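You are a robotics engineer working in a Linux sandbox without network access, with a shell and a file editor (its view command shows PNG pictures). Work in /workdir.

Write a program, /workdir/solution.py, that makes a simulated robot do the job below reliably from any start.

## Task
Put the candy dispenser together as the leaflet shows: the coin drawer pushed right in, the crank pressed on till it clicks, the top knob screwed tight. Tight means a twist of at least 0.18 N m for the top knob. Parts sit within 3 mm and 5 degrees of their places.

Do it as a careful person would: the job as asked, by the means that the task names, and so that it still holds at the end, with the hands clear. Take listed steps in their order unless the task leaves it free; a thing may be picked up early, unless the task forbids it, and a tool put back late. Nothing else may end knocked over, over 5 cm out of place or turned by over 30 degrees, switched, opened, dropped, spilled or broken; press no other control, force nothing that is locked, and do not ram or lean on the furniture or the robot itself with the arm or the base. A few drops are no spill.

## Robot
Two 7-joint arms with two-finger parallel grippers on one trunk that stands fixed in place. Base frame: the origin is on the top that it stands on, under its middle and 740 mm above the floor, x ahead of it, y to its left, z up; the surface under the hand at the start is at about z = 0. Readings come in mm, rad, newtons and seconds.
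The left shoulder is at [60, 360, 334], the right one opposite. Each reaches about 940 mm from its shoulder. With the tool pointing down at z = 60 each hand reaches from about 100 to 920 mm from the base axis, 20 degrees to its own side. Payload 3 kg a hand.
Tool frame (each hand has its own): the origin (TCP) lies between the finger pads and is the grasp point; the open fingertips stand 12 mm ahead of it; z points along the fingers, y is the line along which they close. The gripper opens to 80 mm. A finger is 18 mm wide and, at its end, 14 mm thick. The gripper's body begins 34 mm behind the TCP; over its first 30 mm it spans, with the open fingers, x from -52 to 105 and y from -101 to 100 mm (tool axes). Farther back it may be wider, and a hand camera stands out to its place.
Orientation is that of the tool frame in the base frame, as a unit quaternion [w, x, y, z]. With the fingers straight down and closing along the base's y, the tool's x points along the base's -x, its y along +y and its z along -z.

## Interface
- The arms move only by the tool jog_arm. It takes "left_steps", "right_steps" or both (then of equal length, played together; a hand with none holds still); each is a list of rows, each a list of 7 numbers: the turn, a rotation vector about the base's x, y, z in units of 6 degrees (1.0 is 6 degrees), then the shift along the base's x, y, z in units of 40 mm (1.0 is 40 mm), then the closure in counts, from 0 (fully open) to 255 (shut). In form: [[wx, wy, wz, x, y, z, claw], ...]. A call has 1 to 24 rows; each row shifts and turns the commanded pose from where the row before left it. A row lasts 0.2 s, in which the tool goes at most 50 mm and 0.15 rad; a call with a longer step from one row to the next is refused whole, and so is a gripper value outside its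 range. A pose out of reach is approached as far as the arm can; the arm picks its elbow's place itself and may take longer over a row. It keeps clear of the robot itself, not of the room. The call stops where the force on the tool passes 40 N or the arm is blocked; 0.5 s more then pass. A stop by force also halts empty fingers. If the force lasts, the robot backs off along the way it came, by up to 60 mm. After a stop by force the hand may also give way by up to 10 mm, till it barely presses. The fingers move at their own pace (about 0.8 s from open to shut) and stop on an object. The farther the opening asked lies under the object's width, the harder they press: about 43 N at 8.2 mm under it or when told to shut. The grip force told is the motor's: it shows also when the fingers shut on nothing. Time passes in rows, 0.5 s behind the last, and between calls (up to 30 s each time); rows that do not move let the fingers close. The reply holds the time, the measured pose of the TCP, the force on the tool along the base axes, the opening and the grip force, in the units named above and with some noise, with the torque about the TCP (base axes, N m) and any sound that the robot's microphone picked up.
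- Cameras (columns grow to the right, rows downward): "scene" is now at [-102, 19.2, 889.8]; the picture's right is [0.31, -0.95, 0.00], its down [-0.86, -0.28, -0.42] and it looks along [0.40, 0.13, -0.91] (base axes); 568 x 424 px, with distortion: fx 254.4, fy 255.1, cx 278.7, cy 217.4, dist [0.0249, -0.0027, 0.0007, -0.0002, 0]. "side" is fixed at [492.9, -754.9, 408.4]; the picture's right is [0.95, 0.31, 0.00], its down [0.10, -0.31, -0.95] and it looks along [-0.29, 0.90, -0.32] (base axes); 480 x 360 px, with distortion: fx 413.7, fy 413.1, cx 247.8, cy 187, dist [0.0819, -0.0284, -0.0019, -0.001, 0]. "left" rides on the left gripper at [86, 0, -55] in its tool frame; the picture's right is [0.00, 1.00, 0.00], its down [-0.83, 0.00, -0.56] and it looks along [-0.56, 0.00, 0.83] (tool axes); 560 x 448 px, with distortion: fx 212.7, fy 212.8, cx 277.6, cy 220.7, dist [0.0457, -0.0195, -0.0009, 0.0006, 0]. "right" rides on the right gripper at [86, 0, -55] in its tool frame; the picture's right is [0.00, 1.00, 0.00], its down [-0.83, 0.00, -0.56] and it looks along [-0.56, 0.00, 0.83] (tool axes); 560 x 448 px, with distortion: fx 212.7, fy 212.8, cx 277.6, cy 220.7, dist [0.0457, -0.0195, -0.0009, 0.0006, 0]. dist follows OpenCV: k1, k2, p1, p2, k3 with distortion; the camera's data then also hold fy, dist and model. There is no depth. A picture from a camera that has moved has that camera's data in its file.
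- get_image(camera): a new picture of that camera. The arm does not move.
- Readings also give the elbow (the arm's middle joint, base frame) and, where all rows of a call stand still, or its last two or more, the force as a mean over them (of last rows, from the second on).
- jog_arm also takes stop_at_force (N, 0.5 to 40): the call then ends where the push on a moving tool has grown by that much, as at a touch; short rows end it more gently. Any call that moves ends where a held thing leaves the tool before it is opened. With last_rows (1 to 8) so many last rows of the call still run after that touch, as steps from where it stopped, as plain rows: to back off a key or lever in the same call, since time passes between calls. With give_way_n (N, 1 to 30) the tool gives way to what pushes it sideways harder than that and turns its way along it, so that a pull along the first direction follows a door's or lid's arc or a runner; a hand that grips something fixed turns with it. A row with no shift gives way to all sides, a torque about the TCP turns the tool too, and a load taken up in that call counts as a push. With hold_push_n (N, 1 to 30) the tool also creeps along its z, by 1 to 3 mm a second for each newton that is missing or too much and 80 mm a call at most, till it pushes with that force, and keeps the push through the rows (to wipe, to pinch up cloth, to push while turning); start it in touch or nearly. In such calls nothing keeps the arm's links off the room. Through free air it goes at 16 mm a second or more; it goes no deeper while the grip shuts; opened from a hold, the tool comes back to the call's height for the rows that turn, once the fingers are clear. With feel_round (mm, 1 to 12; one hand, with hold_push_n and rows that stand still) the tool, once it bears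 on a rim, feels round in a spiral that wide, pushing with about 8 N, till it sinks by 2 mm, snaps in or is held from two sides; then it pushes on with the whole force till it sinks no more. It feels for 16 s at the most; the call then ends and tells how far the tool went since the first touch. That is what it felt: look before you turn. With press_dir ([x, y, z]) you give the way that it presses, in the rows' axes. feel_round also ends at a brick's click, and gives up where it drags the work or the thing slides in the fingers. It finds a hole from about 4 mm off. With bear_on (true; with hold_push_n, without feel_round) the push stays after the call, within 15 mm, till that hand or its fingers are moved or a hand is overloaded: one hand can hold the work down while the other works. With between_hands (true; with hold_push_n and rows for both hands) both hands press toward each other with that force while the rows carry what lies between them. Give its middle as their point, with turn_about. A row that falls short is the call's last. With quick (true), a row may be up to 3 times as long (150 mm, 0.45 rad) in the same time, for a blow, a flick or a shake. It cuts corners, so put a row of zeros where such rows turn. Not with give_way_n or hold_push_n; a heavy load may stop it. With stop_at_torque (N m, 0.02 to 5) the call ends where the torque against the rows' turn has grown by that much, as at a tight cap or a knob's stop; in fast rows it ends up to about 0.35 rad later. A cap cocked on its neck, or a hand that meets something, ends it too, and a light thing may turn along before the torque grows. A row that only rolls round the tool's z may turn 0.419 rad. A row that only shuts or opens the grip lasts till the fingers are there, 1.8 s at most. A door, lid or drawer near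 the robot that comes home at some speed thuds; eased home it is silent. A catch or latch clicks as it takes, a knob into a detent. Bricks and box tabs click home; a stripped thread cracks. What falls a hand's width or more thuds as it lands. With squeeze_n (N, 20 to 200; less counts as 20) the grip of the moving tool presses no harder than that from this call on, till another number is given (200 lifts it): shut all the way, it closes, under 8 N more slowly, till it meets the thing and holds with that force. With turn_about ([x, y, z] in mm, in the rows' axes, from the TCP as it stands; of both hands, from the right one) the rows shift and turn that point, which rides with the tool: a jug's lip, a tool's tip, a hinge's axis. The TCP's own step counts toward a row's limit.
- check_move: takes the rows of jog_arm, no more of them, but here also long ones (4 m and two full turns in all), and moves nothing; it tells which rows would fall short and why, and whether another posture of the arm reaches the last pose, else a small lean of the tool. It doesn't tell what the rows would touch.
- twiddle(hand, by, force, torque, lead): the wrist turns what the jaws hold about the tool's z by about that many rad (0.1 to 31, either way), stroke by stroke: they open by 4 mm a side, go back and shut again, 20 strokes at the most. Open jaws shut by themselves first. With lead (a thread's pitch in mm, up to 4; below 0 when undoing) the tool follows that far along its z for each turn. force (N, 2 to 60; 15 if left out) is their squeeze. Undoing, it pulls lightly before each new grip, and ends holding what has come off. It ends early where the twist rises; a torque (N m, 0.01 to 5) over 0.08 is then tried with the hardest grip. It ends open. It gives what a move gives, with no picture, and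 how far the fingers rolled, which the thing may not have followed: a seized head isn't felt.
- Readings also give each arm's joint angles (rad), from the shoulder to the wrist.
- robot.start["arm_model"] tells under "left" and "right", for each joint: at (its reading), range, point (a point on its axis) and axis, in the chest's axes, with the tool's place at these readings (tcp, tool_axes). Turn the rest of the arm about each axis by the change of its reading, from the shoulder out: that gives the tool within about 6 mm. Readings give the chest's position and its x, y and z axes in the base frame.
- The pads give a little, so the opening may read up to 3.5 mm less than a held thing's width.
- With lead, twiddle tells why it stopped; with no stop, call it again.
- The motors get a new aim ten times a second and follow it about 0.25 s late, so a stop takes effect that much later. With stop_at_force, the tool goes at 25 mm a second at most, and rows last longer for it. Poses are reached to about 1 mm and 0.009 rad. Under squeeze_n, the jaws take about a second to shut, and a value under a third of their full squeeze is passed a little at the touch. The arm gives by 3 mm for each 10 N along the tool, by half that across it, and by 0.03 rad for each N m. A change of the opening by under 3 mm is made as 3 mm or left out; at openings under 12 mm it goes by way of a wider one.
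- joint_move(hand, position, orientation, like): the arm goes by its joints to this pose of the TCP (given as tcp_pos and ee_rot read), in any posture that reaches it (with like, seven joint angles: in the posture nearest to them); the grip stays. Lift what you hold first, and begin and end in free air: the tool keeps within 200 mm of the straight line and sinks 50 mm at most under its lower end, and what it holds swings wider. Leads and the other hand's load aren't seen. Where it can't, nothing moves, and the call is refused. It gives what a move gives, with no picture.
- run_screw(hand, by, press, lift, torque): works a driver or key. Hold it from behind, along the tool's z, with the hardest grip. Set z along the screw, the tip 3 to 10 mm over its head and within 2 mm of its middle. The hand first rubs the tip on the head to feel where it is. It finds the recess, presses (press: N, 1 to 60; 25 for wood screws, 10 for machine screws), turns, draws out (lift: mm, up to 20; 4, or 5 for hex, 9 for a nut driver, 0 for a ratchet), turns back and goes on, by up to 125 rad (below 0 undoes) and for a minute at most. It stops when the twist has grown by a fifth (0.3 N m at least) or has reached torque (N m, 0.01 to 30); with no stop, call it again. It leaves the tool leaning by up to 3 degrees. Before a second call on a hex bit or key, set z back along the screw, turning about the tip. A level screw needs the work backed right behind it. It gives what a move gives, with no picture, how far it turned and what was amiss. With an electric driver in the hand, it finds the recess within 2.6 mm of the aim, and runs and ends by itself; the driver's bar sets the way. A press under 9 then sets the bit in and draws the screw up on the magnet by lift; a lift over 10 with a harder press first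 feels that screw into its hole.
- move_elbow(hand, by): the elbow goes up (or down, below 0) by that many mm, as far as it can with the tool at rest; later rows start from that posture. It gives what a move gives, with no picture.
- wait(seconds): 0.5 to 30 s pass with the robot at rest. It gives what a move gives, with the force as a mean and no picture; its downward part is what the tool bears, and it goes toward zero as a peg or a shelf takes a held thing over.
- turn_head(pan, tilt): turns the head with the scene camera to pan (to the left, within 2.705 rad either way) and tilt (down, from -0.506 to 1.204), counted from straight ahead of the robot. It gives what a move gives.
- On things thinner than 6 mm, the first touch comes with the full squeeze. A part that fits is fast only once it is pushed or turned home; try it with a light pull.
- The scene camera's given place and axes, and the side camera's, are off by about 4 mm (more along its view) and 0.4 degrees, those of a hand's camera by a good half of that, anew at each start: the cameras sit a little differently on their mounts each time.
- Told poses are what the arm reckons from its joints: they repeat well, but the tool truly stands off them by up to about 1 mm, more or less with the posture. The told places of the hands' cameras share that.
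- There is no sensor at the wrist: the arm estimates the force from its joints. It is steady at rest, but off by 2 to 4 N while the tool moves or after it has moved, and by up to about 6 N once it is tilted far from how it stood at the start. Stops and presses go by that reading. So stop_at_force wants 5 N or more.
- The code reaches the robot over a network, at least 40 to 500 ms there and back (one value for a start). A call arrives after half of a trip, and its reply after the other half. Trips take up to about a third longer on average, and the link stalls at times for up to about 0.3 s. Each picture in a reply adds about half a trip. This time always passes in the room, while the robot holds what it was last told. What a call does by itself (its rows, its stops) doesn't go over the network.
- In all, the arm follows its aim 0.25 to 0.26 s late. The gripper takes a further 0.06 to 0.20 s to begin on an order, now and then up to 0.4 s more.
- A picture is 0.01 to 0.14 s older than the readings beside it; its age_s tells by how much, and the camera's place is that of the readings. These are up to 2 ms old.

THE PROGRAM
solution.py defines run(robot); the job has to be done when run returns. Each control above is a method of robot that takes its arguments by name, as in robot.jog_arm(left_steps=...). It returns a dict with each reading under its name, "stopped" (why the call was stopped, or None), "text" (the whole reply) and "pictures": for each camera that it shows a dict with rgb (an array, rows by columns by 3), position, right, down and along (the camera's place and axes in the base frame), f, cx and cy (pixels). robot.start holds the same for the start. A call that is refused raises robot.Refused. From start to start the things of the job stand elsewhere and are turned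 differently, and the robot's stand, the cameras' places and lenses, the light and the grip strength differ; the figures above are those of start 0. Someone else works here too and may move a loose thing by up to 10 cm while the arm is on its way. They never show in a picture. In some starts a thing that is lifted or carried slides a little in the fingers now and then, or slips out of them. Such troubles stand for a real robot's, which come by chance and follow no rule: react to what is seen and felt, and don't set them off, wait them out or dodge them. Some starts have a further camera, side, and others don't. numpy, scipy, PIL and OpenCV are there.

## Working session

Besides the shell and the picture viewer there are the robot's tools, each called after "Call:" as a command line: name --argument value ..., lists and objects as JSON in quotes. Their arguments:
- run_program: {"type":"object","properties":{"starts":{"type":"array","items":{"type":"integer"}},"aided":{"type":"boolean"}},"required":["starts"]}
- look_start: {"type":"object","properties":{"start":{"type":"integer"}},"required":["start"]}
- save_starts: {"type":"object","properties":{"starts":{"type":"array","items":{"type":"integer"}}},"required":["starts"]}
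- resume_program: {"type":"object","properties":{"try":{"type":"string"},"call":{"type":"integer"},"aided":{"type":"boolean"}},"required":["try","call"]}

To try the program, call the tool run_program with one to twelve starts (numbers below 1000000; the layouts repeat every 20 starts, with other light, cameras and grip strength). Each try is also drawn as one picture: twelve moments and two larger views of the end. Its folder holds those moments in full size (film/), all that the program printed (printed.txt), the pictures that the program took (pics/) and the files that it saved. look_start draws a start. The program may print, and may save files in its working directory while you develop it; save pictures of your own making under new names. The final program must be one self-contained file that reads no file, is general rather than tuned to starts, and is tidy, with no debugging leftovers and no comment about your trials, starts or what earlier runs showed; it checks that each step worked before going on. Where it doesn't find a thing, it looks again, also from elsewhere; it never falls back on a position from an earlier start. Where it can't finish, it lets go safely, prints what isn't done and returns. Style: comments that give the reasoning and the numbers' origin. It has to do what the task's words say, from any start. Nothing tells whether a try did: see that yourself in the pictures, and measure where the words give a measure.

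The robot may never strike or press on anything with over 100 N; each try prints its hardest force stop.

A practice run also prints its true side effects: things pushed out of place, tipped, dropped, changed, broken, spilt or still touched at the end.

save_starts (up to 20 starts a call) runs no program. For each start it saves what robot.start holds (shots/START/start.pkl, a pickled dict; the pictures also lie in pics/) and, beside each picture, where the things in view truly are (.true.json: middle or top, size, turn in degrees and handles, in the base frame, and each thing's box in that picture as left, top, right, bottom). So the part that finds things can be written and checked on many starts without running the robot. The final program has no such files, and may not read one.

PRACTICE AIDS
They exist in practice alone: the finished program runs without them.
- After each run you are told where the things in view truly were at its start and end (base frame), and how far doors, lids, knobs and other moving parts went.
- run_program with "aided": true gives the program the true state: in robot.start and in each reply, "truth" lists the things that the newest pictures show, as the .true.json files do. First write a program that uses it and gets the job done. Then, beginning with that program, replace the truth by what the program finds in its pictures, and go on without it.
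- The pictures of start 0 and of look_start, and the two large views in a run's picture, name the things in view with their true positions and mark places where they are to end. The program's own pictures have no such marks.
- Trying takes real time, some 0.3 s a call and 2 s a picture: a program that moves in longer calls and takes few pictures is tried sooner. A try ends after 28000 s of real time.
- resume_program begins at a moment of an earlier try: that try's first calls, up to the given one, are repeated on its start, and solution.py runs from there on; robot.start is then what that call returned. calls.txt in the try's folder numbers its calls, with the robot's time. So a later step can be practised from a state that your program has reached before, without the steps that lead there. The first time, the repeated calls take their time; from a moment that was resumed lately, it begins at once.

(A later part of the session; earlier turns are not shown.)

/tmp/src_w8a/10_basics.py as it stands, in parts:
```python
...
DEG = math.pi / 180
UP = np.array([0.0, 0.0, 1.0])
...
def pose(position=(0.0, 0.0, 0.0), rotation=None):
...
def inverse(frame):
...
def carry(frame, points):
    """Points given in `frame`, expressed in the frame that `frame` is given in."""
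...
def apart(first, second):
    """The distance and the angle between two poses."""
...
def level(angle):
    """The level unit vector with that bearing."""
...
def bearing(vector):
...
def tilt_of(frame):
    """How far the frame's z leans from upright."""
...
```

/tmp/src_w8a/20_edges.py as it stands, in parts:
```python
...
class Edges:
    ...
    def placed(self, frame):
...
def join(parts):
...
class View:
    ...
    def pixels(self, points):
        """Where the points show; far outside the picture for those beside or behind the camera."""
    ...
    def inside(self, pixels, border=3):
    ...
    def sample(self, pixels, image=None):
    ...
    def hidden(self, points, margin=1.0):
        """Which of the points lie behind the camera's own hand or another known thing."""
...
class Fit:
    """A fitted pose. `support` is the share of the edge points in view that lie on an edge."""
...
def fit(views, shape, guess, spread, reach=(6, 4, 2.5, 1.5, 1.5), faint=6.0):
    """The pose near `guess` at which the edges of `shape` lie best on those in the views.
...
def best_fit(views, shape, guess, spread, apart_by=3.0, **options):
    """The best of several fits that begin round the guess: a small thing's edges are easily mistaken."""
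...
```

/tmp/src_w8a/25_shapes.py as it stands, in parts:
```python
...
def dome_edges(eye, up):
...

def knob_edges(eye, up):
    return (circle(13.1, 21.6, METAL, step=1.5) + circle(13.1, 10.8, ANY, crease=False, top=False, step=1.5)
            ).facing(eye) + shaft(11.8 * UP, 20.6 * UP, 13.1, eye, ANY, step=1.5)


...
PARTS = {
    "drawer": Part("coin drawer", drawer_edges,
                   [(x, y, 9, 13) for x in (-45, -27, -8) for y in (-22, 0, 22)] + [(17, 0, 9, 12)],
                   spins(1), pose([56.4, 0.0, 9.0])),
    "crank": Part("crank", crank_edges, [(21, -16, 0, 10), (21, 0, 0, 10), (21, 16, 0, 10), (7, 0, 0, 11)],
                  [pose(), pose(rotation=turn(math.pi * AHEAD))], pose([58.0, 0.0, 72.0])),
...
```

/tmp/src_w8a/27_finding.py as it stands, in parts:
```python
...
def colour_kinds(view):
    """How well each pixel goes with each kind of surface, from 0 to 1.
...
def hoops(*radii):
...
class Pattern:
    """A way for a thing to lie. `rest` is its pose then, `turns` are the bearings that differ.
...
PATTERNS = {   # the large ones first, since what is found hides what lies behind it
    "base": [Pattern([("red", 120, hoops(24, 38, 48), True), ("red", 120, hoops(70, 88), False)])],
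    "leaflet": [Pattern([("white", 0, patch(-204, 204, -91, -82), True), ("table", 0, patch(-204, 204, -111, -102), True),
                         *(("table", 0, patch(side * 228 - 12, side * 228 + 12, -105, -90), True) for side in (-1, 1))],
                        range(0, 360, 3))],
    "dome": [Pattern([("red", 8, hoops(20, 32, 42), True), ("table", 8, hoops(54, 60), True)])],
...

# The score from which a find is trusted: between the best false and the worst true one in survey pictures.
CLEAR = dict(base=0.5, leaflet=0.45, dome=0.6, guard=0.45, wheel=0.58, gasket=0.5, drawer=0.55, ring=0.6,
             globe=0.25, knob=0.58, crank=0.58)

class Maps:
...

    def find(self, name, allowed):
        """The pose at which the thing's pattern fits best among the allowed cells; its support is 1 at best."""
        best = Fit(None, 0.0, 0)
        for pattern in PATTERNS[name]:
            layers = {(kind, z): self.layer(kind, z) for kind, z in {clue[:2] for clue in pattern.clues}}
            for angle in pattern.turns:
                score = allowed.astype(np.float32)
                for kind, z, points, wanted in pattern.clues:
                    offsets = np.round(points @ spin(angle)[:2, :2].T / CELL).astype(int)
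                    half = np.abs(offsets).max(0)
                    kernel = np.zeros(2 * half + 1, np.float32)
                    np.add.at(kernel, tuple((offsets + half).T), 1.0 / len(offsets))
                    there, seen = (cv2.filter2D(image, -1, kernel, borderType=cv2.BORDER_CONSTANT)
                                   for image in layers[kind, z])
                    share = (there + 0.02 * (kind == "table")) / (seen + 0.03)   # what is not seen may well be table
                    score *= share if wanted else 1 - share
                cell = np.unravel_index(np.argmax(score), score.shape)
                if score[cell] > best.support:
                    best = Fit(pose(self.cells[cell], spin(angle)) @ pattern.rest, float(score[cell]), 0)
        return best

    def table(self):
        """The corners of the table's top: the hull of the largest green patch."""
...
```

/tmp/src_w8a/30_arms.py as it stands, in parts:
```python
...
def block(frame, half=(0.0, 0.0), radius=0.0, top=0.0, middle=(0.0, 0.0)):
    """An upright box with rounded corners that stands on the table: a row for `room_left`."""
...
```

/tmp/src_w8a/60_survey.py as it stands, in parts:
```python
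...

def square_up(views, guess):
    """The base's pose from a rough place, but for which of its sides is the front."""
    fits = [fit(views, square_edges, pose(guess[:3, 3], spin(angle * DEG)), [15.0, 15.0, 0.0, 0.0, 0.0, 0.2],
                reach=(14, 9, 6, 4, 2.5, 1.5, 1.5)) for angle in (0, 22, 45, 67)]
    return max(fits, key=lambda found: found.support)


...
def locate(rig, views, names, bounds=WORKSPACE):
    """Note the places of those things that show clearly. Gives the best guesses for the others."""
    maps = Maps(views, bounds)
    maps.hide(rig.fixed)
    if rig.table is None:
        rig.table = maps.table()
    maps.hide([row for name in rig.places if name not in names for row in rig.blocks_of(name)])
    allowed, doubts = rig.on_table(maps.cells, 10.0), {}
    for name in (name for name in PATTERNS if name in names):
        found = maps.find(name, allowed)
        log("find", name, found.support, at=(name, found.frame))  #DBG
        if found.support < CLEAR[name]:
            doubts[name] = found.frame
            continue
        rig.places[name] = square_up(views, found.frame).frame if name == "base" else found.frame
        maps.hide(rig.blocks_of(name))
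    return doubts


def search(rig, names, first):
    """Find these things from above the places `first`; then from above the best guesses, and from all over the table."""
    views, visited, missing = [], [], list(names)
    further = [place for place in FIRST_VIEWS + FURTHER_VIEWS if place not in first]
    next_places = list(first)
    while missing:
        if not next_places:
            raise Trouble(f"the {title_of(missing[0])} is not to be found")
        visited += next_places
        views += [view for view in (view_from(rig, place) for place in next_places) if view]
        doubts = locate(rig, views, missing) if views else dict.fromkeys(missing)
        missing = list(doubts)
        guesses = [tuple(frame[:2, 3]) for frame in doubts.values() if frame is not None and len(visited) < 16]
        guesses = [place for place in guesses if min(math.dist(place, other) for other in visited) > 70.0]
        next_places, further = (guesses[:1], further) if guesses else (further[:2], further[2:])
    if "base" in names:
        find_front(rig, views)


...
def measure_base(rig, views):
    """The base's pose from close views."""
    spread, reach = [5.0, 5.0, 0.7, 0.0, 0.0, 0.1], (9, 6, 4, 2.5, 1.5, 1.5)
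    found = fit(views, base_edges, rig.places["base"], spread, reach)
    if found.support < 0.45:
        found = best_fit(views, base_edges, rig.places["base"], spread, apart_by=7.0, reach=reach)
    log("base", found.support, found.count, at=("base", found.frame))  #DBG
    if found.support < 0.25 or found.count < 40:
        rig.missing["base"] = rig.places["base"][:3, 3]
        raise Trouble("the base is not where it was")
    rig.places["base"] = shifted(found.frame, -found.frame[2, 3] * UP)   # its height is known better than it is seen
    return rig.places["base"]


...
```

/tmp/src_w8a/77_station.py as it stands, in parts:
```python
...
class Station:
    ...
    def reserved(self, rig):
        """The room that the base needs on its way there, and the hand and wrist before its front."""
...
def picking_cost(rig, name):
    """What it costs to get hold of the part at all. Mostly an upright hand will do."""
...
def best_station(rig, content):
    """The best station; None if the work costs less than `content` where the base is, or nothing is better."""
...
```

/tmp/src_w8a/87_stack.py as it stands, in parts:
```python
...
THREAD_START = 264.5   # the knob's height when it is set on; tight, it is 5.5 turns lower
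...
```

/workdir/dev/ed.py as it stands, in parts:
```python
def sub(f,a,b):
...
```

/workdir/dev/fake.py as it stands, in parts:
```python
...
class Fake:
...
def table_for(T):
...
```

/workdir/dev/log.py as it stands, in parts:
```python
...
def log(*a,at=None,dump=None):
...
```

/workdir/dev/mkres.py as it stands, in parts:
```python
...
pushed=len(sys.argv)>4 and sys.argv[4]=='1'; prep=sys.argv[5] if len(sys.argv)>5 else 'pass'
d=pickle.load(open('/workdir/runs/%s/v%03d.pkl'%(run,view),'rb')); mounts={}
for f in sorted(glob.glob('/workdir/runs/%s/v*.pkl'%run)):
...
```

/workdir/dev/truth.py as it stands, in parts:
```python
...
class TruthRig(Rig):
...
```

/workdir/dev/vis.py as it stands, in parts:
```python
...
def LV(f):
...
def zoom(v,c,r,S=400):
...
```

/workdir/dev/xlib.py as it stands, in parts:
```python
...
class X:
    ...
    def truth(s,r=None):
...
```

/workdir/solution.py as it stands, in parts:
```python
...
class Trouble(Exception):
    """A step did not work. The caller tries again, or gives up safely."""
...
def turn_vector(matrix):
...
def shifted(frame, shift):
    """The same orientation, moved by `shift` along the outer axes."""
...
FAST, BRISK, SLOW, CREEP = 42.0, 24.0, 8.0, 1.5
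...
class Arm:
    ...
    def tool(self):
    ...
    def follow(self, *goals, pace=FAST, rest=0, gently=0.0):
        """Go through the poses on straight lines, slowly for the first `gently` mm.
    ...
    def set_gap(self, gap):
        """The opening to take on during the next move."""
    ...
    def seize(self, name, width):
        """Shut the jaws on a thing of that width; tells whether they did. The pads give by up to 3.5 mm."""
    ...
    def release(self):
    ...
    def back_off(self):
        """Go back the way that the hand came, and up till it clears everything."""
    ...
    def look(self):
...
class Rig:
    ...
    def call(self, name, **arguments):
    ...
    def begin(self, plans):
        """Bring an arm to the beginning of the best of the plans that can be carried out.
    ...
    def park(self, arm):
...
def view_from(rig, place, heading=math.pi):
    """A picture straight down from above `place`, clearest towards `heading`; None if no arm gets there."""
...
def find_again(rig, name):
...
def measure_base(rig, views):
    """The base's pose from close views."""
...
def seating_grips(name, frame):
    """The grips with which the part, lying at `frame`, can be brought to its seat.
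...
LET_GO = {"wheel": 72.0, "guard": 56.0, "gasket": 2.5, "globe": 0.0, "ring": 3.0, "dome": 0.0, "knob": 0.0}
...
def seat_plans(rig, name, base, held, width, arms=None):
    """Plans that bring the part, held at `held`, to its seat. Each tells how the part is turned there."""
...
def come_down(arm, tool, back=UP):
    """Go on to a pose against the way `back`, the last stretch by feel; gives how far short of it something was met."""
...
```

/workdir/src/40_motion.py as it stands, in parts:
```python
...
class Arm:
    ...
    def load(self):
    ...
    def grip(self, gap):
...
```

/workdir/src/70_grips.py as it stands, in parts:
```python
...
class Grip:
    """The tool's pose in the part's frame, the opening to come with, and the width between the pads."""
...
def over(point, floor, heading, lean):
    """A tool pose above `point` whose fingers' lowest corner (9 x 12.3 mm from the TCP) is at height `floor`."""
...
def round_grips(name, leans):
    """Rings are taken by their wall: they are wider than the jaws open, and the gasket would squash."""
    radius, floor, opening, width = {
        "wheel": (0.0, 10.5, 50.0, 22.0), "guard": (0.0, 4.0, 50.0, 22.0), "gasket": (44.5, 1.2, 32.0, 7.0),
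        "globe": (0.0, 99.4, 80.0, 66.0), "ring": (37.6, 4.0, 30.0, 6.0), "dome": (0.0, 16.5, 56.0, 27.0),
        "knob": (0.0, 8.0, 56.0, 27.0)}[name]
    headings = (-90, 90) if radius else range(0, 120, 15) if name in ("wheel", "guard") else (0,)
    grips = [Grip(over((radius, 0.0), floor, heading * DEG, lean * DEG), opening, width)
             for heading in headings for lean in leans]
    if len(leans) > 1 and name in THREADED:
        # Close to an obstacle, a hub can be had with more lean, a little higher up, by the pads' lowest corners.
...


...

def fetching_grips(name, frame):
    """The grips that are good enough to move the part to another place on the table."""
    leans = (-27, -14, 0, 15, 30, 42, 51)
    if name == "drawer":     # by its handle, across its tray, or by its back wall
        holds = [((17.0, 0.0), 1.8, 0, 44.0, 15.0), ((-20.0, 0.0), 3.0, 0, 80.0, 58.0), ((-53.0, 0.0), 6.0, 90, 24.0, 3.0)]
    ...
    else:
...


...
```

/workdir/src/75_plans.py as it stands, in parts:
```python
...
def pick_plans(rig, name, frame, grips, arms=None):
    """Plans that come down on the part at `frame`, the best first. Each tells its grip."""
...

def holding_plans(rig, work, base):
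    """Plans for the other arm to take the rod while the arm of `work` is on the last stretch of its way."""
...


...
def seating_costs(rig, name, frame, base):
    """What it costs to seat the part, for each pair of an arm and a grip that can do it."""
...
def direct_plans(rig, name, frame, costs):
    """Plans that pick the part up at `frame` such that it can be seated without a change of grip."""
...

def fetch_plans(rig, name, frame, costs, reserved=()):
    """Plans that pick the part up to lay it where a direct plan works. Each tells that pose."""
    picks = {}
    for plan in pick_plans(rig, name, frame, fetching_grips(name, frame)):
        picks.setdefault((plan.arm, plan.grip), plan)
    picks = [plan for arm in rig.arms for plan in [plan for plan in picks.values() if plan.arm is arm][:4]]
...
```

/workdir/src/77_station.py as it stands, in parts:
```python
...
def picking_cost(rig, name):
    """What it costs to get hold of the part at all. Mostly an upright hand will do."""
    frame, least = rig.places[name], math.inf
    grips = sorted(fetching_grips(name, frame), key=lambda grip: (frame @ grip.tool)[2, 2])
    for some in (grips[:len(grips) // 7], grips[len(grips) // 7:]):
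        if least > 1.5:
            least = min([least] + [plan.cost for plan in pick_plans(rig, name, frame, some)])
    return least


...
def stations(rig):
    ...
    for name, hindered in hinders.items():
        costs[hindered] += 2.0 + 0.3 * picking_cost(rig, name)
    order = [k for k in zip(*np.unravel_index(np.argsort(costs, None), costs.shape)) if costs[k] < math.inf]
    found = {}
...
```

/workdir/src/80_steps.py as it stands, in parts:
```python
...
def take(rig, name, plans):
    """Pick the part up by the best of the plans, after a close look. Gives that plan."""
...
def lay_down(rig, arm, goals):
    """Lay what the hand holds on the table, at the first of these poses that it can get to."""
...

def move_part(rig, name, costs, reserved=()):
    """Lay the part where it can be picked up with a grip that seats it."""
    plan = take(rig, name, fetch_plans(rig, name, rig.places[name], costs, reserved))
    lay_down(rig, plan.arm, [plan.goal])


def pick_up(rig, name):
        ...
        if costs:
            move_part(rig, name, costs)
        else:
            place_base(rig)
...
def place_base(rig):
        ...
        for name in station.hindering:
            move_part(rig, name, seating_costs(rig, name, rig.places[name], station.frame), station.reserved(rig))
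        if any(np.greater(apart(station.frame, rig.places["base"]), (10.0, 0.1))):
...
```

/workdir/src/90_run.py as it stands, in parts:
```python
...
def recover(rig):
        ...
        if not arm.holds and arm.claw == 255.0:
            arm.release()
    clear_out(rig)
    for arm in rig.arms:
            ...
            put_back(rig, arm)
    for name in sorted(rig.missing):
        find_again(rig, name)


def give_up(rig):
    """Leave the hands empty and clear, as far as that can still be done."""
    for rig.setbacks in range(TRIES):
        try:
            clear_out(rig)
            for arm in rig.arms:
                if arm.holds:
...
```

```bash
cd /workdir && cat > /tmp/e.py <<'E'
exec(open('/workdir/dev/ed.py').read())
sub('25_shapes.py','''def knob_edges(eye, up):''','''def topped_edges(eye, up):
    """Once the dome is on, little else of the base shows from above."""
    seat = PARTS["dome"].seat
    return dome_edges(eye - seat[:3, 3], up).placed(seat)


def knob_edges(eye, up):''')
sub('27_finding.py','''

# The score from which''','''# The base once its top is covered by the wheel, and once the dome is on.
STACKED = Pattern([("red", 120, hoops(50, 53), True), ("table", 120, hoops(15, 30, 42), False), ("red", 120, hoops(70, 88), False)])
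TOPPED = Pattern([("red", 238, hoops(20, 32, 42), True), ("red", 238, hoops(60, 70), False)])

# The score from which''')
sub('27_finding.py','''    def find(self, name, allowed):
        """The pose at which the thing's pattern fits best among the allowed cells; its support is 1 at best."""
        best = Fit(None, 0.0, 0)
        for pattern in PATTERNS[name]:''','''    def find(self, patterns, allowed):
        """The pose at which one of the patterns fits best among the allowed cells; its support is 1 at best."""
        best = Fit(None, 0.0, 0)
        for pattern in patterns:''')
sub('60_survey.py','''def square_up(views, guess):
    """The base's pose from a rough place, but for which of its sides is the front."""
''','''def square_up(rig, views, guess):
    """The base's pose from a rough place, but for which of its sides is the front."""
    if "dome" in rig.built:   # by then its turn no longer matters
        return fit(views, topped_edges, pose(guess[:3, 3], rig.places["base"][:3, :3]), [8.0, 8.0, 0.0, 0.0, 0.0, 0.0])
''')
sub('60_survey.py','''        found = maps.find(name, allowed)
''','''        covered = name == "base" and "wheel" in rig.built
        found = maps.find([TOPPED if "dome" in rig.built else STACKED] if covered else PATTERNS[name], allowed)
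''')
sub('60_survey.py','square_up(views, found.frame).frame','square_up(rig, views, found.frame).frame')
sub('60_survey.py','''    if "base" in names:
        find_front''','''    if "base" in names and "dome" not in rig.built:
        find_front''')
sub('60_survey.py','''    spread, reach = [5.0, 5.0, 0.7, 0.0, 0.0, 0.1], (9, 6, 4, 2.5, 1.5, 1.5)
    found = fit(views, base_edges, rig.places["base"], spread, reach)
    if found.support < 0.45:
        found = best_fit(views, base_edges, rig.places["base"], spread, apart_by=7.0, reach=reach)
''','''    edges, turns = (topped_edges, 0.0) if "dome" in rig.built else (base_edges, 0.1)
    spread, reach = [5.0, 5.0, 0.7, 0.0, 0.0, turns], (9, 6, 4, 2.5, 1.5, 1.5)
    found = fit(views, edges, rig.places["base"], spread, reach)
    if found.support < 0.45:
        found = best_fit(views, edges, rig.places["base"], spread, apart_by=7.0, reach=reach)
''')
# --- finer grips, neighbours
sub('70_grips.py','''    grips = [Grip(over((radius, 0.0), floor, heading * DEG, lean * DEG), opening, width)
             for heading in headings for lean in leans]
''','''    # The globe's neck is only 6 mm high, and a leaning finger touches it with a corner.
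    grips = [Grip(over((radius, 0.0), floor, heading * DEG, lean * DEG), opening, width, abs(lean) / 12.0 * (name == "globe"))
             for heading in headings for lean in leans]
''')
sub('70_grips.py','''def fetching_grips(name, frame):
    """The grips that are good enough to move the part to another place on the table."""
    leans = (-27, -14, 0, 15, 30, 42, 51)
''','''def fetching_grips(name, frame, leans):
    """The grips that are good enough to move the part to another place on the table."""
''')
sub('75_plans.py','''def holding_plans(''','''def grasping_plans(rig, name, enough=0.0):
    """Plans that get hold of the part in any way. Further leans are tried till one costs less than `enough`."""
    frame, found = rig.places[name], []
    for leans in ((0,), (-27, -14, 15, 30, 42, 51), (-32, -21, -7, 7, 22, 36, 46)):
        found += pick_plans(rig, name, frame, fetching_grips(name, frame, leans))
        if found and min(plan.cost for plan in found) < (enough if len(leans) == 1 else 4.0):
            break
    return sorted(found, key=lambda plan: plan.cost)


def holding_plans(''')
sub('75_plans.py','''def fetch_plans(rig, name, frame, costs, reserved=()):
    """Plans that pick the part up to lay it where a direct plan works. Each tells that pose."""
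    picks = {}
    for plan in pick_plans(rig, name, frame, fetching_grips(name, frame)):
''','''def fetch_plans(rig, name, base, reserved):
    """Plans that pick the part up to lay it where a direct plan works. Each tells that pose."""
    frame, picks = rig.places[name], {}
    costs = seating_costs(rig, name, frame, base)
    for plan in grasping_plans(rig, name) if costs else []:
''')
sub('77_station.py','''    """What it costs to get hold of the part at all. Mostly an upright hand will do."""
    frame, least = rig.places[name], math.inf
    grips = sorted(fetching_grips(name, frame), key=lambda grip: (frame @ grip.tool)[2, 2])
    for some in (grips[:len(grips) // 7], grips[len(grips) // 7:]):
        if least > 1.5:
            least = min([least] + [plan.cost for plan in pick_plans(rig, name, frame, some)])
    return least
''','''    """What it costs to get hold of the part at all. Mostly an upright hand will do."""
    return min((plan.cost for plan in grasping_plans(rig, name, enough=1.5)), default=math.inf)
''')
sub('77_station.py','''        costs[hindered] += 2.0 + 0.3 * picking_cost(rig, name)
''','''        costs[hindered] += (6.0 if name == "globe" else 2.0) + 0.3 * picking_cost(rig, name)   # a dropped globe rolls away
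''')
sub('80_steps.py','''def move_part(rig, name, costs, reserved=()):
    """Lay the part where it can be picked up with a grip that seats it."""
    plan = take(rig, name, fetch_plans(rig, name, rig.places[name], costs, reserved))
    lay_down(rig, plan.arm, [plan.goal])
''','''def move_part(rig, name, base, reserved=()):
    """Lay the part where it can be picked up with a grip that seats it. Neighbours that hem it in go first."""
    frame = rig.places[name]
    distances = {other: apart(rig.places[other], frame)[0] for other in rig.places if other in PARTS and other != name}
    neighbours = sorted((other for other in distances if distances[other] < 200.0), key=distances.get)
    plans = fetch_plans(rig, name, base, reserved)
    while neighbours and not plans:
        other = neighbours.pop(0)
        aside = fetch_plans(rig, other, base, [*reserved, block(frame, radius=150.0, top=30.0)])
        if aside:
            plan = take(rig, other, aside)
            lay_down(rig, plan.arm, [plan.goal])
            plans = fetch_plans(rig, name, base, reserved)
    plan = take(rig, name, plans)
    lay_down(rig, plan.arm, [plan.goal])
''')
sub('80_steps.py','            move_part(rig, name, costs)\n','            move_part(rig, name, rig.places["base"])\n')
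sub('80_steps.py','move_part(rig, name, seating_costs(rig, name, rig.places[name], station.frame), station.reserved(rig))','move_part(rig, name, station.frame, station.reserved(rig))')
E
python3 /tmp/e.py; cat > dev/t3.py <<'E'
exec(open('/workdir/dev/vis.py').read())
import time
exec(open('/workdir/dev/fake.py').read()); exec(open('/workdir/dev/truth.py').read())
for n in [int(a) for a in sys.argv[1:]] or range(20):
    g=TruthRig(Fake(n)); g.take(g.robot.start); g.table=table_for(g.robot.T); out=[]; t0=time.time()
    b=g.places['base']
    try: S=best_station(g,5.0)
    except Trouble as e: print(n,e); continue
    t1=time.time()-t0
    if S:
        for name in S.hindering:
            D=fetch_plans(g,name,S.frame,S.reserved(g))
            out.append('clear %s %s'%(name,'%s%.1f'%(D[0].goal[:2,3].round(),D[0].cost) if D else 'FAIL'))
            if D: g.places[name]=D[0].goal
        g.places['base']=S.frame
    base=g.places['base']
    for name,part in PARTS.items():
        F=g.places[name]; C=seating_costs(g,name,F,base)
        if not C: res='NOSEAT'+('' if grasping_plans(g,name) else '+NOPICK')
        else:
            D=direct_plans(g,name,F,C)
            if D: res='%s%.1f'%(D[0].arm.name[0].upper(),D[0].cost)
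            else:
                D=fetch_plans(g,name,base,())
                res='f%s%.1f'%(D[0].arm.name[0].upper(),D[0].cost) if D else 'FAIL'+('' if grasping_plans(g,name) else '+NOPICK')
        del g.places[name]
        out.append(name[:3]+' '+res); g.built.append(name)
    print('L',n,b[:2,3].round(),round(bearing(b[:3,0])/DEG),'->',base[:2,3].round(),round(bearing(base[:3,0])/DEG),'|'.join(out),round(t1),round(time.time()-t0),flush=True)
E
export OMP_NUM_THREADS=1; (python3 dev/t3.py 0 1 2 3 4 5 6 7 8 9 > /tmp/t3a.txt 2>&1 &) ; timeout 570 python3 dev/t3.py 10 11 12 13 14 15 16 17 18 19 > /tmp/t3b.txt 2>&1; cat /tmp/t3a.txt /tmp/t3b.txt
```

```text
L 0 [405.   9.] -169 -> [405.   9.] -169 dra L3.5|cra fL2.7|whe L1.0|gua L0.3|gas R0.4|glo L0.7|rin R1.5|dom L0.7|kno fL1.5 5 37
L 1 [401. 371.] -171 -> [401. 371.] 45 dra L1.2|cra fL1.6|whe L0.6|gua L0.8|gas R0.2|glo L0.8|rin L0.5|dom L0.9|kno L0.6 13 30
L 2 [220. 141.] -66 -> [360. 150.] 180 dra fL3.7|cra fL1.7|whe L2.2|gua L1.3|gas L0.2|glo L0.4|rin R0.3|dom L0.3|kno R0.9 21 44
L 3 [200. 178.] -60 -> [260. 175.] -90 dra L3.1|cra R7.0|whe L2.9|gua fL0.8|gas L0.5|glo L2.3|rin R0.8|dom L3.1|kno L1.8 17 30
L 4 [ 158. -147.] -56 -> [ 158. -147.] 0 dra R0.4|cra fR5.4|whe R0.3|gua R0.3|gas L0.3|glo L0.1|rin R4.4|dom L0.8|kno fR5.9 21 39
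L 5 [303.  31.] -114 -> [310.  75.] -120 dra fL5.1|cra fL1.7|whe R3.3|gua R0.8|gas L0.2|glo R0.3|rin L0.3|dom L1.1|kno fL0.4 18 44
L 6 [330.   1.] -89 -> [330.   1.] -89 dra L3.5|cra fL3.7|whe L1.4|gua R0.2|gas L0.2|glo R0.1|rin L1.1|dom L1.4|kno L2.2 5 39
L 7 [ 310. -168.] -14 -> [ 360. -175.] 30 dra fR2.2|cra fR4.5|whe L1.2|gua R0.2|gas R0.9|glo L0.1|rin R2.2|dom L0.1|kno fR2.0 24 58
L 8 [291. 150.] -180 -> [335. 150.] -120 clear gasket [590. 540.]0.3|dra fL5.7|cra fL5.2|whe R3.0|gua L0.3|gas L0.2|glo L0.6|rin L0.4|dom L3.2|kno fL0.9 37 70
L 9 [176.  25.] 12 -> [210. -25.] -60 dra fR3.1|cra fR4.5|whe R0.5|gua R0.3|gas R0.5|glo L0.1|rin R1.7|dom fL0.6|kno fL0.3 31 89
L 10 [152.  73.] 159 -> [210.  75.] -45 dra L2.3|cra fL6.0|whe L2.8|gua R0.4|gas R0.1|glo R0.1|rin R0.1|dom L1.1|kno L0.8 14 30
L 11 [209. 224.] -92 -> [260. 250.] -45 dra fL2.6|cra fL6.1|whe R0.3|gua L0.4|gas R0.2|glo fL0.5|rin R0.2|dom fL0.3|kno fR0.5 31 85
L 12 [291.  50.] -180 -> [385.  50.] 165 dra fR3.5|cra fR1.2|whe R0.3|gua L0.5|gas R0.5|glo L0.1|rin L0.4|dom L0.9|kno L0.1 16 37
L 13 [196. -52.] -148 -> [210. -25.] -45 clear guard [590. 210.]0.4|dra fR1.9|cra fR3.7|whe fR3.7|gua L0.2|gas L1.5|glo L0.1|rin R0.8|dom L1.3|kno L0.1 15 48
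L 14 [230. 160.] -110 -> [210. 125.] -60 dra L3.5|cra fL7.9|whe fR2.9|gua L0.3|gas L0.3|glo L2.6|rin R1.1|dom L3.0|kno R1.8 24 47
L 15 [ 254. -164.] -177 -> [ 210. -125.] 90 dra fL6.1|cra fL4.6|whe R0.2|gua L0.6|gas R0.2|glo L0.1|rin L0.6|dom L1.3|kno fL1.5 28 56
L 16 [410.  67.] -112 -> [410.  67.] 15 dra L0.8|cra fL1.4|whe L1.1|gua L0.3|gas R0.3|glo R0.2|rin L0.2|dom L1.2|kno L0.2 12 29
L 17 [417.  92.] -15 -> [510. 100.] -150 dra fL4.3|cra fL6.9|whe L0.7|gua L0.4|gas L0.2|glo L0.3|rin L0.1|dom fL0.5|kno L0.1 19 65
L 18 [370.   9.] 71 -> [370.   9.] 45 dra L2.7|cra L3.6|whe R0.6|gua L0.4|gas R0.3|glo L2.0|rin L0.2|dom L2.9|kno fL0.3 26 44
L 19 [182. 138.] -118 -> [210. 100.] -60 clear gasket [590. 390.]0.3|dra fL5.8|cra fR9.4|whe fR5.9|gua L0.2|gas L0.2|glo R0.2|rin R2.0|dom fL1.5|kno fL1.2 37 100
```

```bash
cd /workdir && cat > /tmp/a.py <<'E'
exec(open('/workdir/dev/vis.py').read())
import re
order=list(PARTS)[2:]
res={n:([],[]) for n in order}
for r in ('028_start116','031_start104','034_start104','034_start118','034_start120'):
    for l in open('runs/%s/printed.txt'%r):
        m=re.search(r'v(\d+) seated (\w+)',l)
        if not m: continue
        f='runs/%s/v%03d.pkl'%(r,int(m[1])); d=pickle.load(open(f,'rb')); v=LV(f); k=order.index(m[2])
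        for j,n in enumerate(order[k:k+2]):
            seat=d['places']['base']@PARTS[n].seat
            F=fit([v],PARTS[n].edges,seat,[1.5,1.5,3.0,.03,.03,.2 if n in('wheel','guard') else 0]); c=inverse(seat)@F.frame
            res[n][j].append('%.2f(%.1f,%.1f,%.0f)'%(F.support,np.linalg.norm(c[:2,3]),c[2,3],tilt_of(c)/DEG))
for n in order: print(n,'\n  there ',*res[n][0],'\n  absent',*res[n][1])
E
python3 /tmp/a.py
```

```text
wheel 
  there  0.90(1.6,-1.9,1) 0.93(0.6,-3.0,1) 0.91(0.7,-2.6,1) 0.91(0.4,-1.8,0) 0.97(0.4,-1.9,0) 
  absent
guard 
  there  0.87(0.5,-1.7,1) 0.88(0.4,-1.9,0) 0.85(1.1,-1.9,0) 0.85(0.6,-1.2,1) 0.84(0.2,-1.0,0) 
  absent 0.08(4.1,4.5,1) 0.08(3.6,3.7,0) 0.05(3.4,3.5,1) 0.08(3.7,4.0,0) 0.09(4.1,4.1,0)
gasket 
  there  0.50(1.3,2.5,1) 0.39(2.5,3.4,1) 0.48(2.9,3.5,1) 0.51(0.5,0.3,0) 0.53(0.5,0.6,1) 
  absent 0.70(0.5,-2.0,0) 0.81(0.4,-2.8,0) 0.84(0.6,-3.0,0) 0.73(0.4,-1.7,1) 0.69(0.5,-1.2,0)
globe 
  there  0.34(0.2,-0.5,0) 0.37(0.7,-0.1,1) 0.45(0.4,-0.4,1) 0.49(0.7,-0.1,1) 
  absent 0.08(2.4,-0.3,1) 0.06(3.2,-0.4,1) 0.10(4.9,-1.7,2) 0.16(2.4,-0.3,0) 0.14(2.7,-0.6,2)
ring 
  there  0.72(1.0,-0.4,0) 0.73(1.4,-0.2,1) 0.68(0.9,0.4,1) 0.95(0.9,-0.5,0) 
  absent 0.08(0.6,0.2,0) 0.11(1.3,-4.3,0) 0.06(0.3,-0.9,0) 0.08(0.2,0.4,0)
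dome 
  there  0.80(0.2,-0.7,1) 0.73(1.6,-0.6,1) 0.80(0.3,-1.1,1) 0.78(0.6,-0.6,0) 
  absent 0.08(1.0,-0.8,1) 0.10(0.3,0.8,0) 0.09(0.3,-1.6,0) 0.09(1.1,-1.5,1)
knob 
  there  0.37(0.5,1.0,0) 0.50(0.6,1.5,0) 
  absent 0.09(0.9,2.4,1) 0.15(1.2,2.5,1) 0.16(1.6,3.5,1) 0.13(1.1,0.7,1)
```

```bash
cd /workdir && cat > /tmp/a.py <<'E'
exec(open('/workdir/dev/vis.py').read())
import re
ims=[]
for r in ('028_start116','031_start104','034_start104','034_start118','034_start120'):
    for l in open('runs/%s/printed.txt'%r):
        m=re.search(r'v(\d+) seated (guard|gasket)',l)
        if not m: continue
        f='runs/%s/v%03d.pkl'%(r,int(m[1])); d=pickle.load(open(f,'rb')); v=LV(f); B=d['places']['base']
        out=[]
        for rad,z in((44.5,131.0),(51,125)):
            P=carry(B,[rad*level(a)+z*UP for a in np.arange(48)*7.5*DEG]); ok=~v.hidden(P)&v.inside(v.pixels(P))
            c=v.sample(v.pixels(P)[None])[0][ok]; red=v.sample(v.pixels(P)[None],colour_kinds(v)['red'])[0][ok]
            out.append((ok.sum(),np.percentile(c[:,0],[10,50,90]).round(),np.median(c[:,1]).round(),red.mean().round(2)))
        print(r,m[2],out); ims.append(zoom(v,carry(B,[0,0,128]),70,260))
cv2.imwrite('/tmp/m.png',np.vstack([np.hstack(ims[0::2]),np.hstack(ims[1::2])])[...,::-1])
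E
python3 /tmp/a.py
```

```text
028_start116 guard [(np.int64(37), array([102., 150., 171.]), np.float32(38.0), np.float32(0.94)), (np.int64(37), array([151., 176., 190.]), np.float32(51.0), np.float32(0.94))]
028_start116 gasket [(np.int64(39), array([34., 49., 59.]), np.float32(42.0), np.float32(0.0)), (np.int64(40), array([ 71., 132., 164.]), np.float32(49.0), np.float32(0.87))]
031_start104 guard [(np.int64(39), array([ 96., 103., 111.]), np.float32(10.0), np.float32(1.0)), (np.int64(35), array([132., 143., 161.]), np.float32(27.0), np.float32(0.99))]
031_start104 gasket [(np.int64(39), array([11., 24., 31.]), np.float32(21.0), np.float32(0.0)), (np.int64(40), array([ 40.,  95., 117.]), np.float32(22.0), np.float32(0.92))]
034_start104 guard [(np.int64(39), array([80., 89., 98.]), np.float32(7.0), np.float32(1.0)), (np.int64(35), array([111., 123., 140.]), np.float32(22.0), np.float32(1.0))]
034_start104 gasket [(np.int64(39), array([11., 23., 31.]), np.float32(20.0), np.float32(0.0)), (np.int64(40), array([ 43.,  88., 109.]), np.float32(23.0), np.float32(0.93))]
034_start118 guard [(np.int64(35), array([167., 188., 206.]), np.float32(61.0), np.float32(0.93)), (np.int64(34), array([188., 210., 226.]), np.float32(84.0), np.float32(0.93))]
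034_start118 gasket [(np.int64(39), array([22., 30., 39.]), np.float32(29.0), np.float32(0.0)), (np.int64(40), array([ 62.,  95., 124.]), np.float32(24.0), np.float32(0.95))]
034_start120 guard [(np.int64(36), array([147., 177., 202.]), np.float32(62.0), np.float32(0.95)), (np.int64(34), array([175., 205., 214.]), np.float32(71.0), np.float32(0.94))]
034_start120 gasket [(np.int64(40), array([17., 36., 43.]), np.float32(30.0), np.float32(0.0)), (np.int64(40), array([ 26.,  99., 160.]), np.float32(21.0), np.float32(0.9))]
```

View /tmp/m.png

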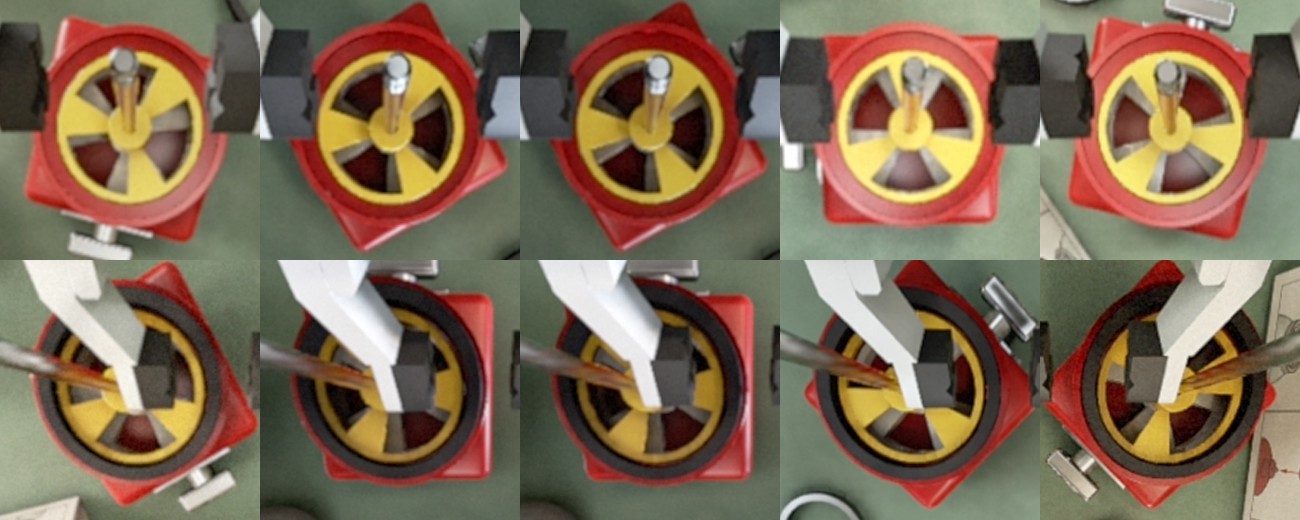

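```bash
cd /workdir && cat > /tmp/e.py <<'E'
exec(open('/workdir/dev/ed.py').read())
s=open('/workdir/src/87_stack.py').read()
i=s.index('    arm.release()\n    rig.built.append(name)')
s=s[:i]+'''    let_go = arm.tool
    arm.release()
    rig.missing[name] = base[:3, 3]
    arm.follow(shifted(let_go, 65.0 * UP), pace=BRISK, rest=2, gently=16.0)
    if not sits(rig, name, arm.look()):
        if name not in ("wheel", "guard") and come_down(arm, let_go) < 3.0 and arm.seize(name, arm.width):
            del rig.missing[name]
        raise Trouble("it does not sit on its seat")
    rig.built.append(name)
    del rig.missing[name]
    arm.back_off()


def sits(rig, name, view, tight=False):
    """Whether the part shows on its seat. The fit is good to 3 mm; where the part is absent, its support stays under 0.17."""
    seat = rig.places["base"] @ (pose(THREAD_START * UP) if name == "knob" and not tight else PARTS[name].seat)
    if name == "gasket":   # its edges look like those of the empty groove, but it covers the groove's red
        points = carry(seat, [44.5 * level(angle) + 9.4 * UP for angle in np.arange(48) * 7.5 * DEG])
        pixels = view.pixels(points[~view.hidden(points)])
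        log("seated gasket", view.sample(pixels[None], colour_kinds(view)["red"]).mean(), at=(name, seat))  #DBG
        return len(pixels) > 0 and view.sample(pixels[None], colour_kinds(view)["red"]).mean() < 0.2
    found = fit([view], PARTS[name].edges, seat, [1.5, 1.5, 3.0, 0.03, 0.03, 0.2 * (name in ("wheel", "guard"))])
    change = inverse(seat) @ found.frame
    log("seated", name, change[:3, 3], turn_vector(change[:3, :3]) / DEG, found.support, found.count, at=(name, seat))  #DBG
    return found.support > 0.2 and np.abs(change[:3, 3]).max() < 4.5 and tilt_of(change) < 5 * DEG


def twist(rig, arm, by, torque):
    """Turn the knob down by so many rad; tells whether that torque was reached first."""
    rig.call("twiddle", hand=arm.name, by=by, force=40.0, torque=torque, lead=1.0)
    log("twiddle", torque, rig.reply["fingers rolled"], rig.reply["stopped"], arm.tool[:3, 3], at=("knob", rig.places["base"] @ PARTS["knob"].seat))  #DBG
    return "rose to the torque" in (rig.reply["stopped"] or "")


def tighten_knob(rig):
    """Screw the knob down, and twist it to twice the torque that is asked for. The base would turn at 0.6 N m."""
    grip = seating_grips("knob", None)[0]
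    plan = rig.begin(seat_plans(rig, "knob", rig.places["base"], inverse(grip.tool), grip.width))
    arm = plan.arm
    arm.set_gap(grip.width + 18.0)
    arm.follow(plan.way[0], rest=2)
    base = measure_base(rig, [arm.look()])
    if come_down(arm, base @ pose(THREAD_START * UP) @ plan.twin @ grip.tool) > 3.0:
        raise Trouble("a finger met something on the way down")
    # It takes about 38 rad. The hand follows the thread, so after 48 it is set to the knob's height again.
    tight = any(twist(rig, arm, 12.0, 0.2) for _ in range(4)) and twist(rig, arm, 3.0, 0.4)
    arm.grip(grip.width + 18.0)
    arm.follow(shifted(arm.tool, 50.0 * UP), pace=BRISK, rest=2, gently=16.0)
    arm.way_back = []
    if not (tight and sits(rig, "knob", arm.look(), tight=True)):
        raise Trouble("the knob is not down and tight")
    arm.back_off()
    rig.park(arm)
'''
open('/workdir/src/87_stack.py','w').write(s)
sub('90_run.py','''    for name in sorted(rig.missing):
        find_again(rig, name)
''','''    for name in sorted(rig.missing):
        # What was lost over the rod may have slid down onto its seat.
        over_rod = name in LET_GO and math.dist(rig.missing[name][:2], rig.places["base"][:2, 3]) < 60.0
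        view = view_from(rig, rig.places["base"][:2, 3]) if over_rod and name not in rig.places else None
        if view and sits(rig, name, view):
            rig.built.append(name)
            del rig.missing[name]
        else:
            find_again(rig, name)
''')
E
python3 /tmp/e.py; ./build.sh dev/log.py && python3 -m pyflakes solution.py 2>/dev/null | head
```

```text
(no output)
```

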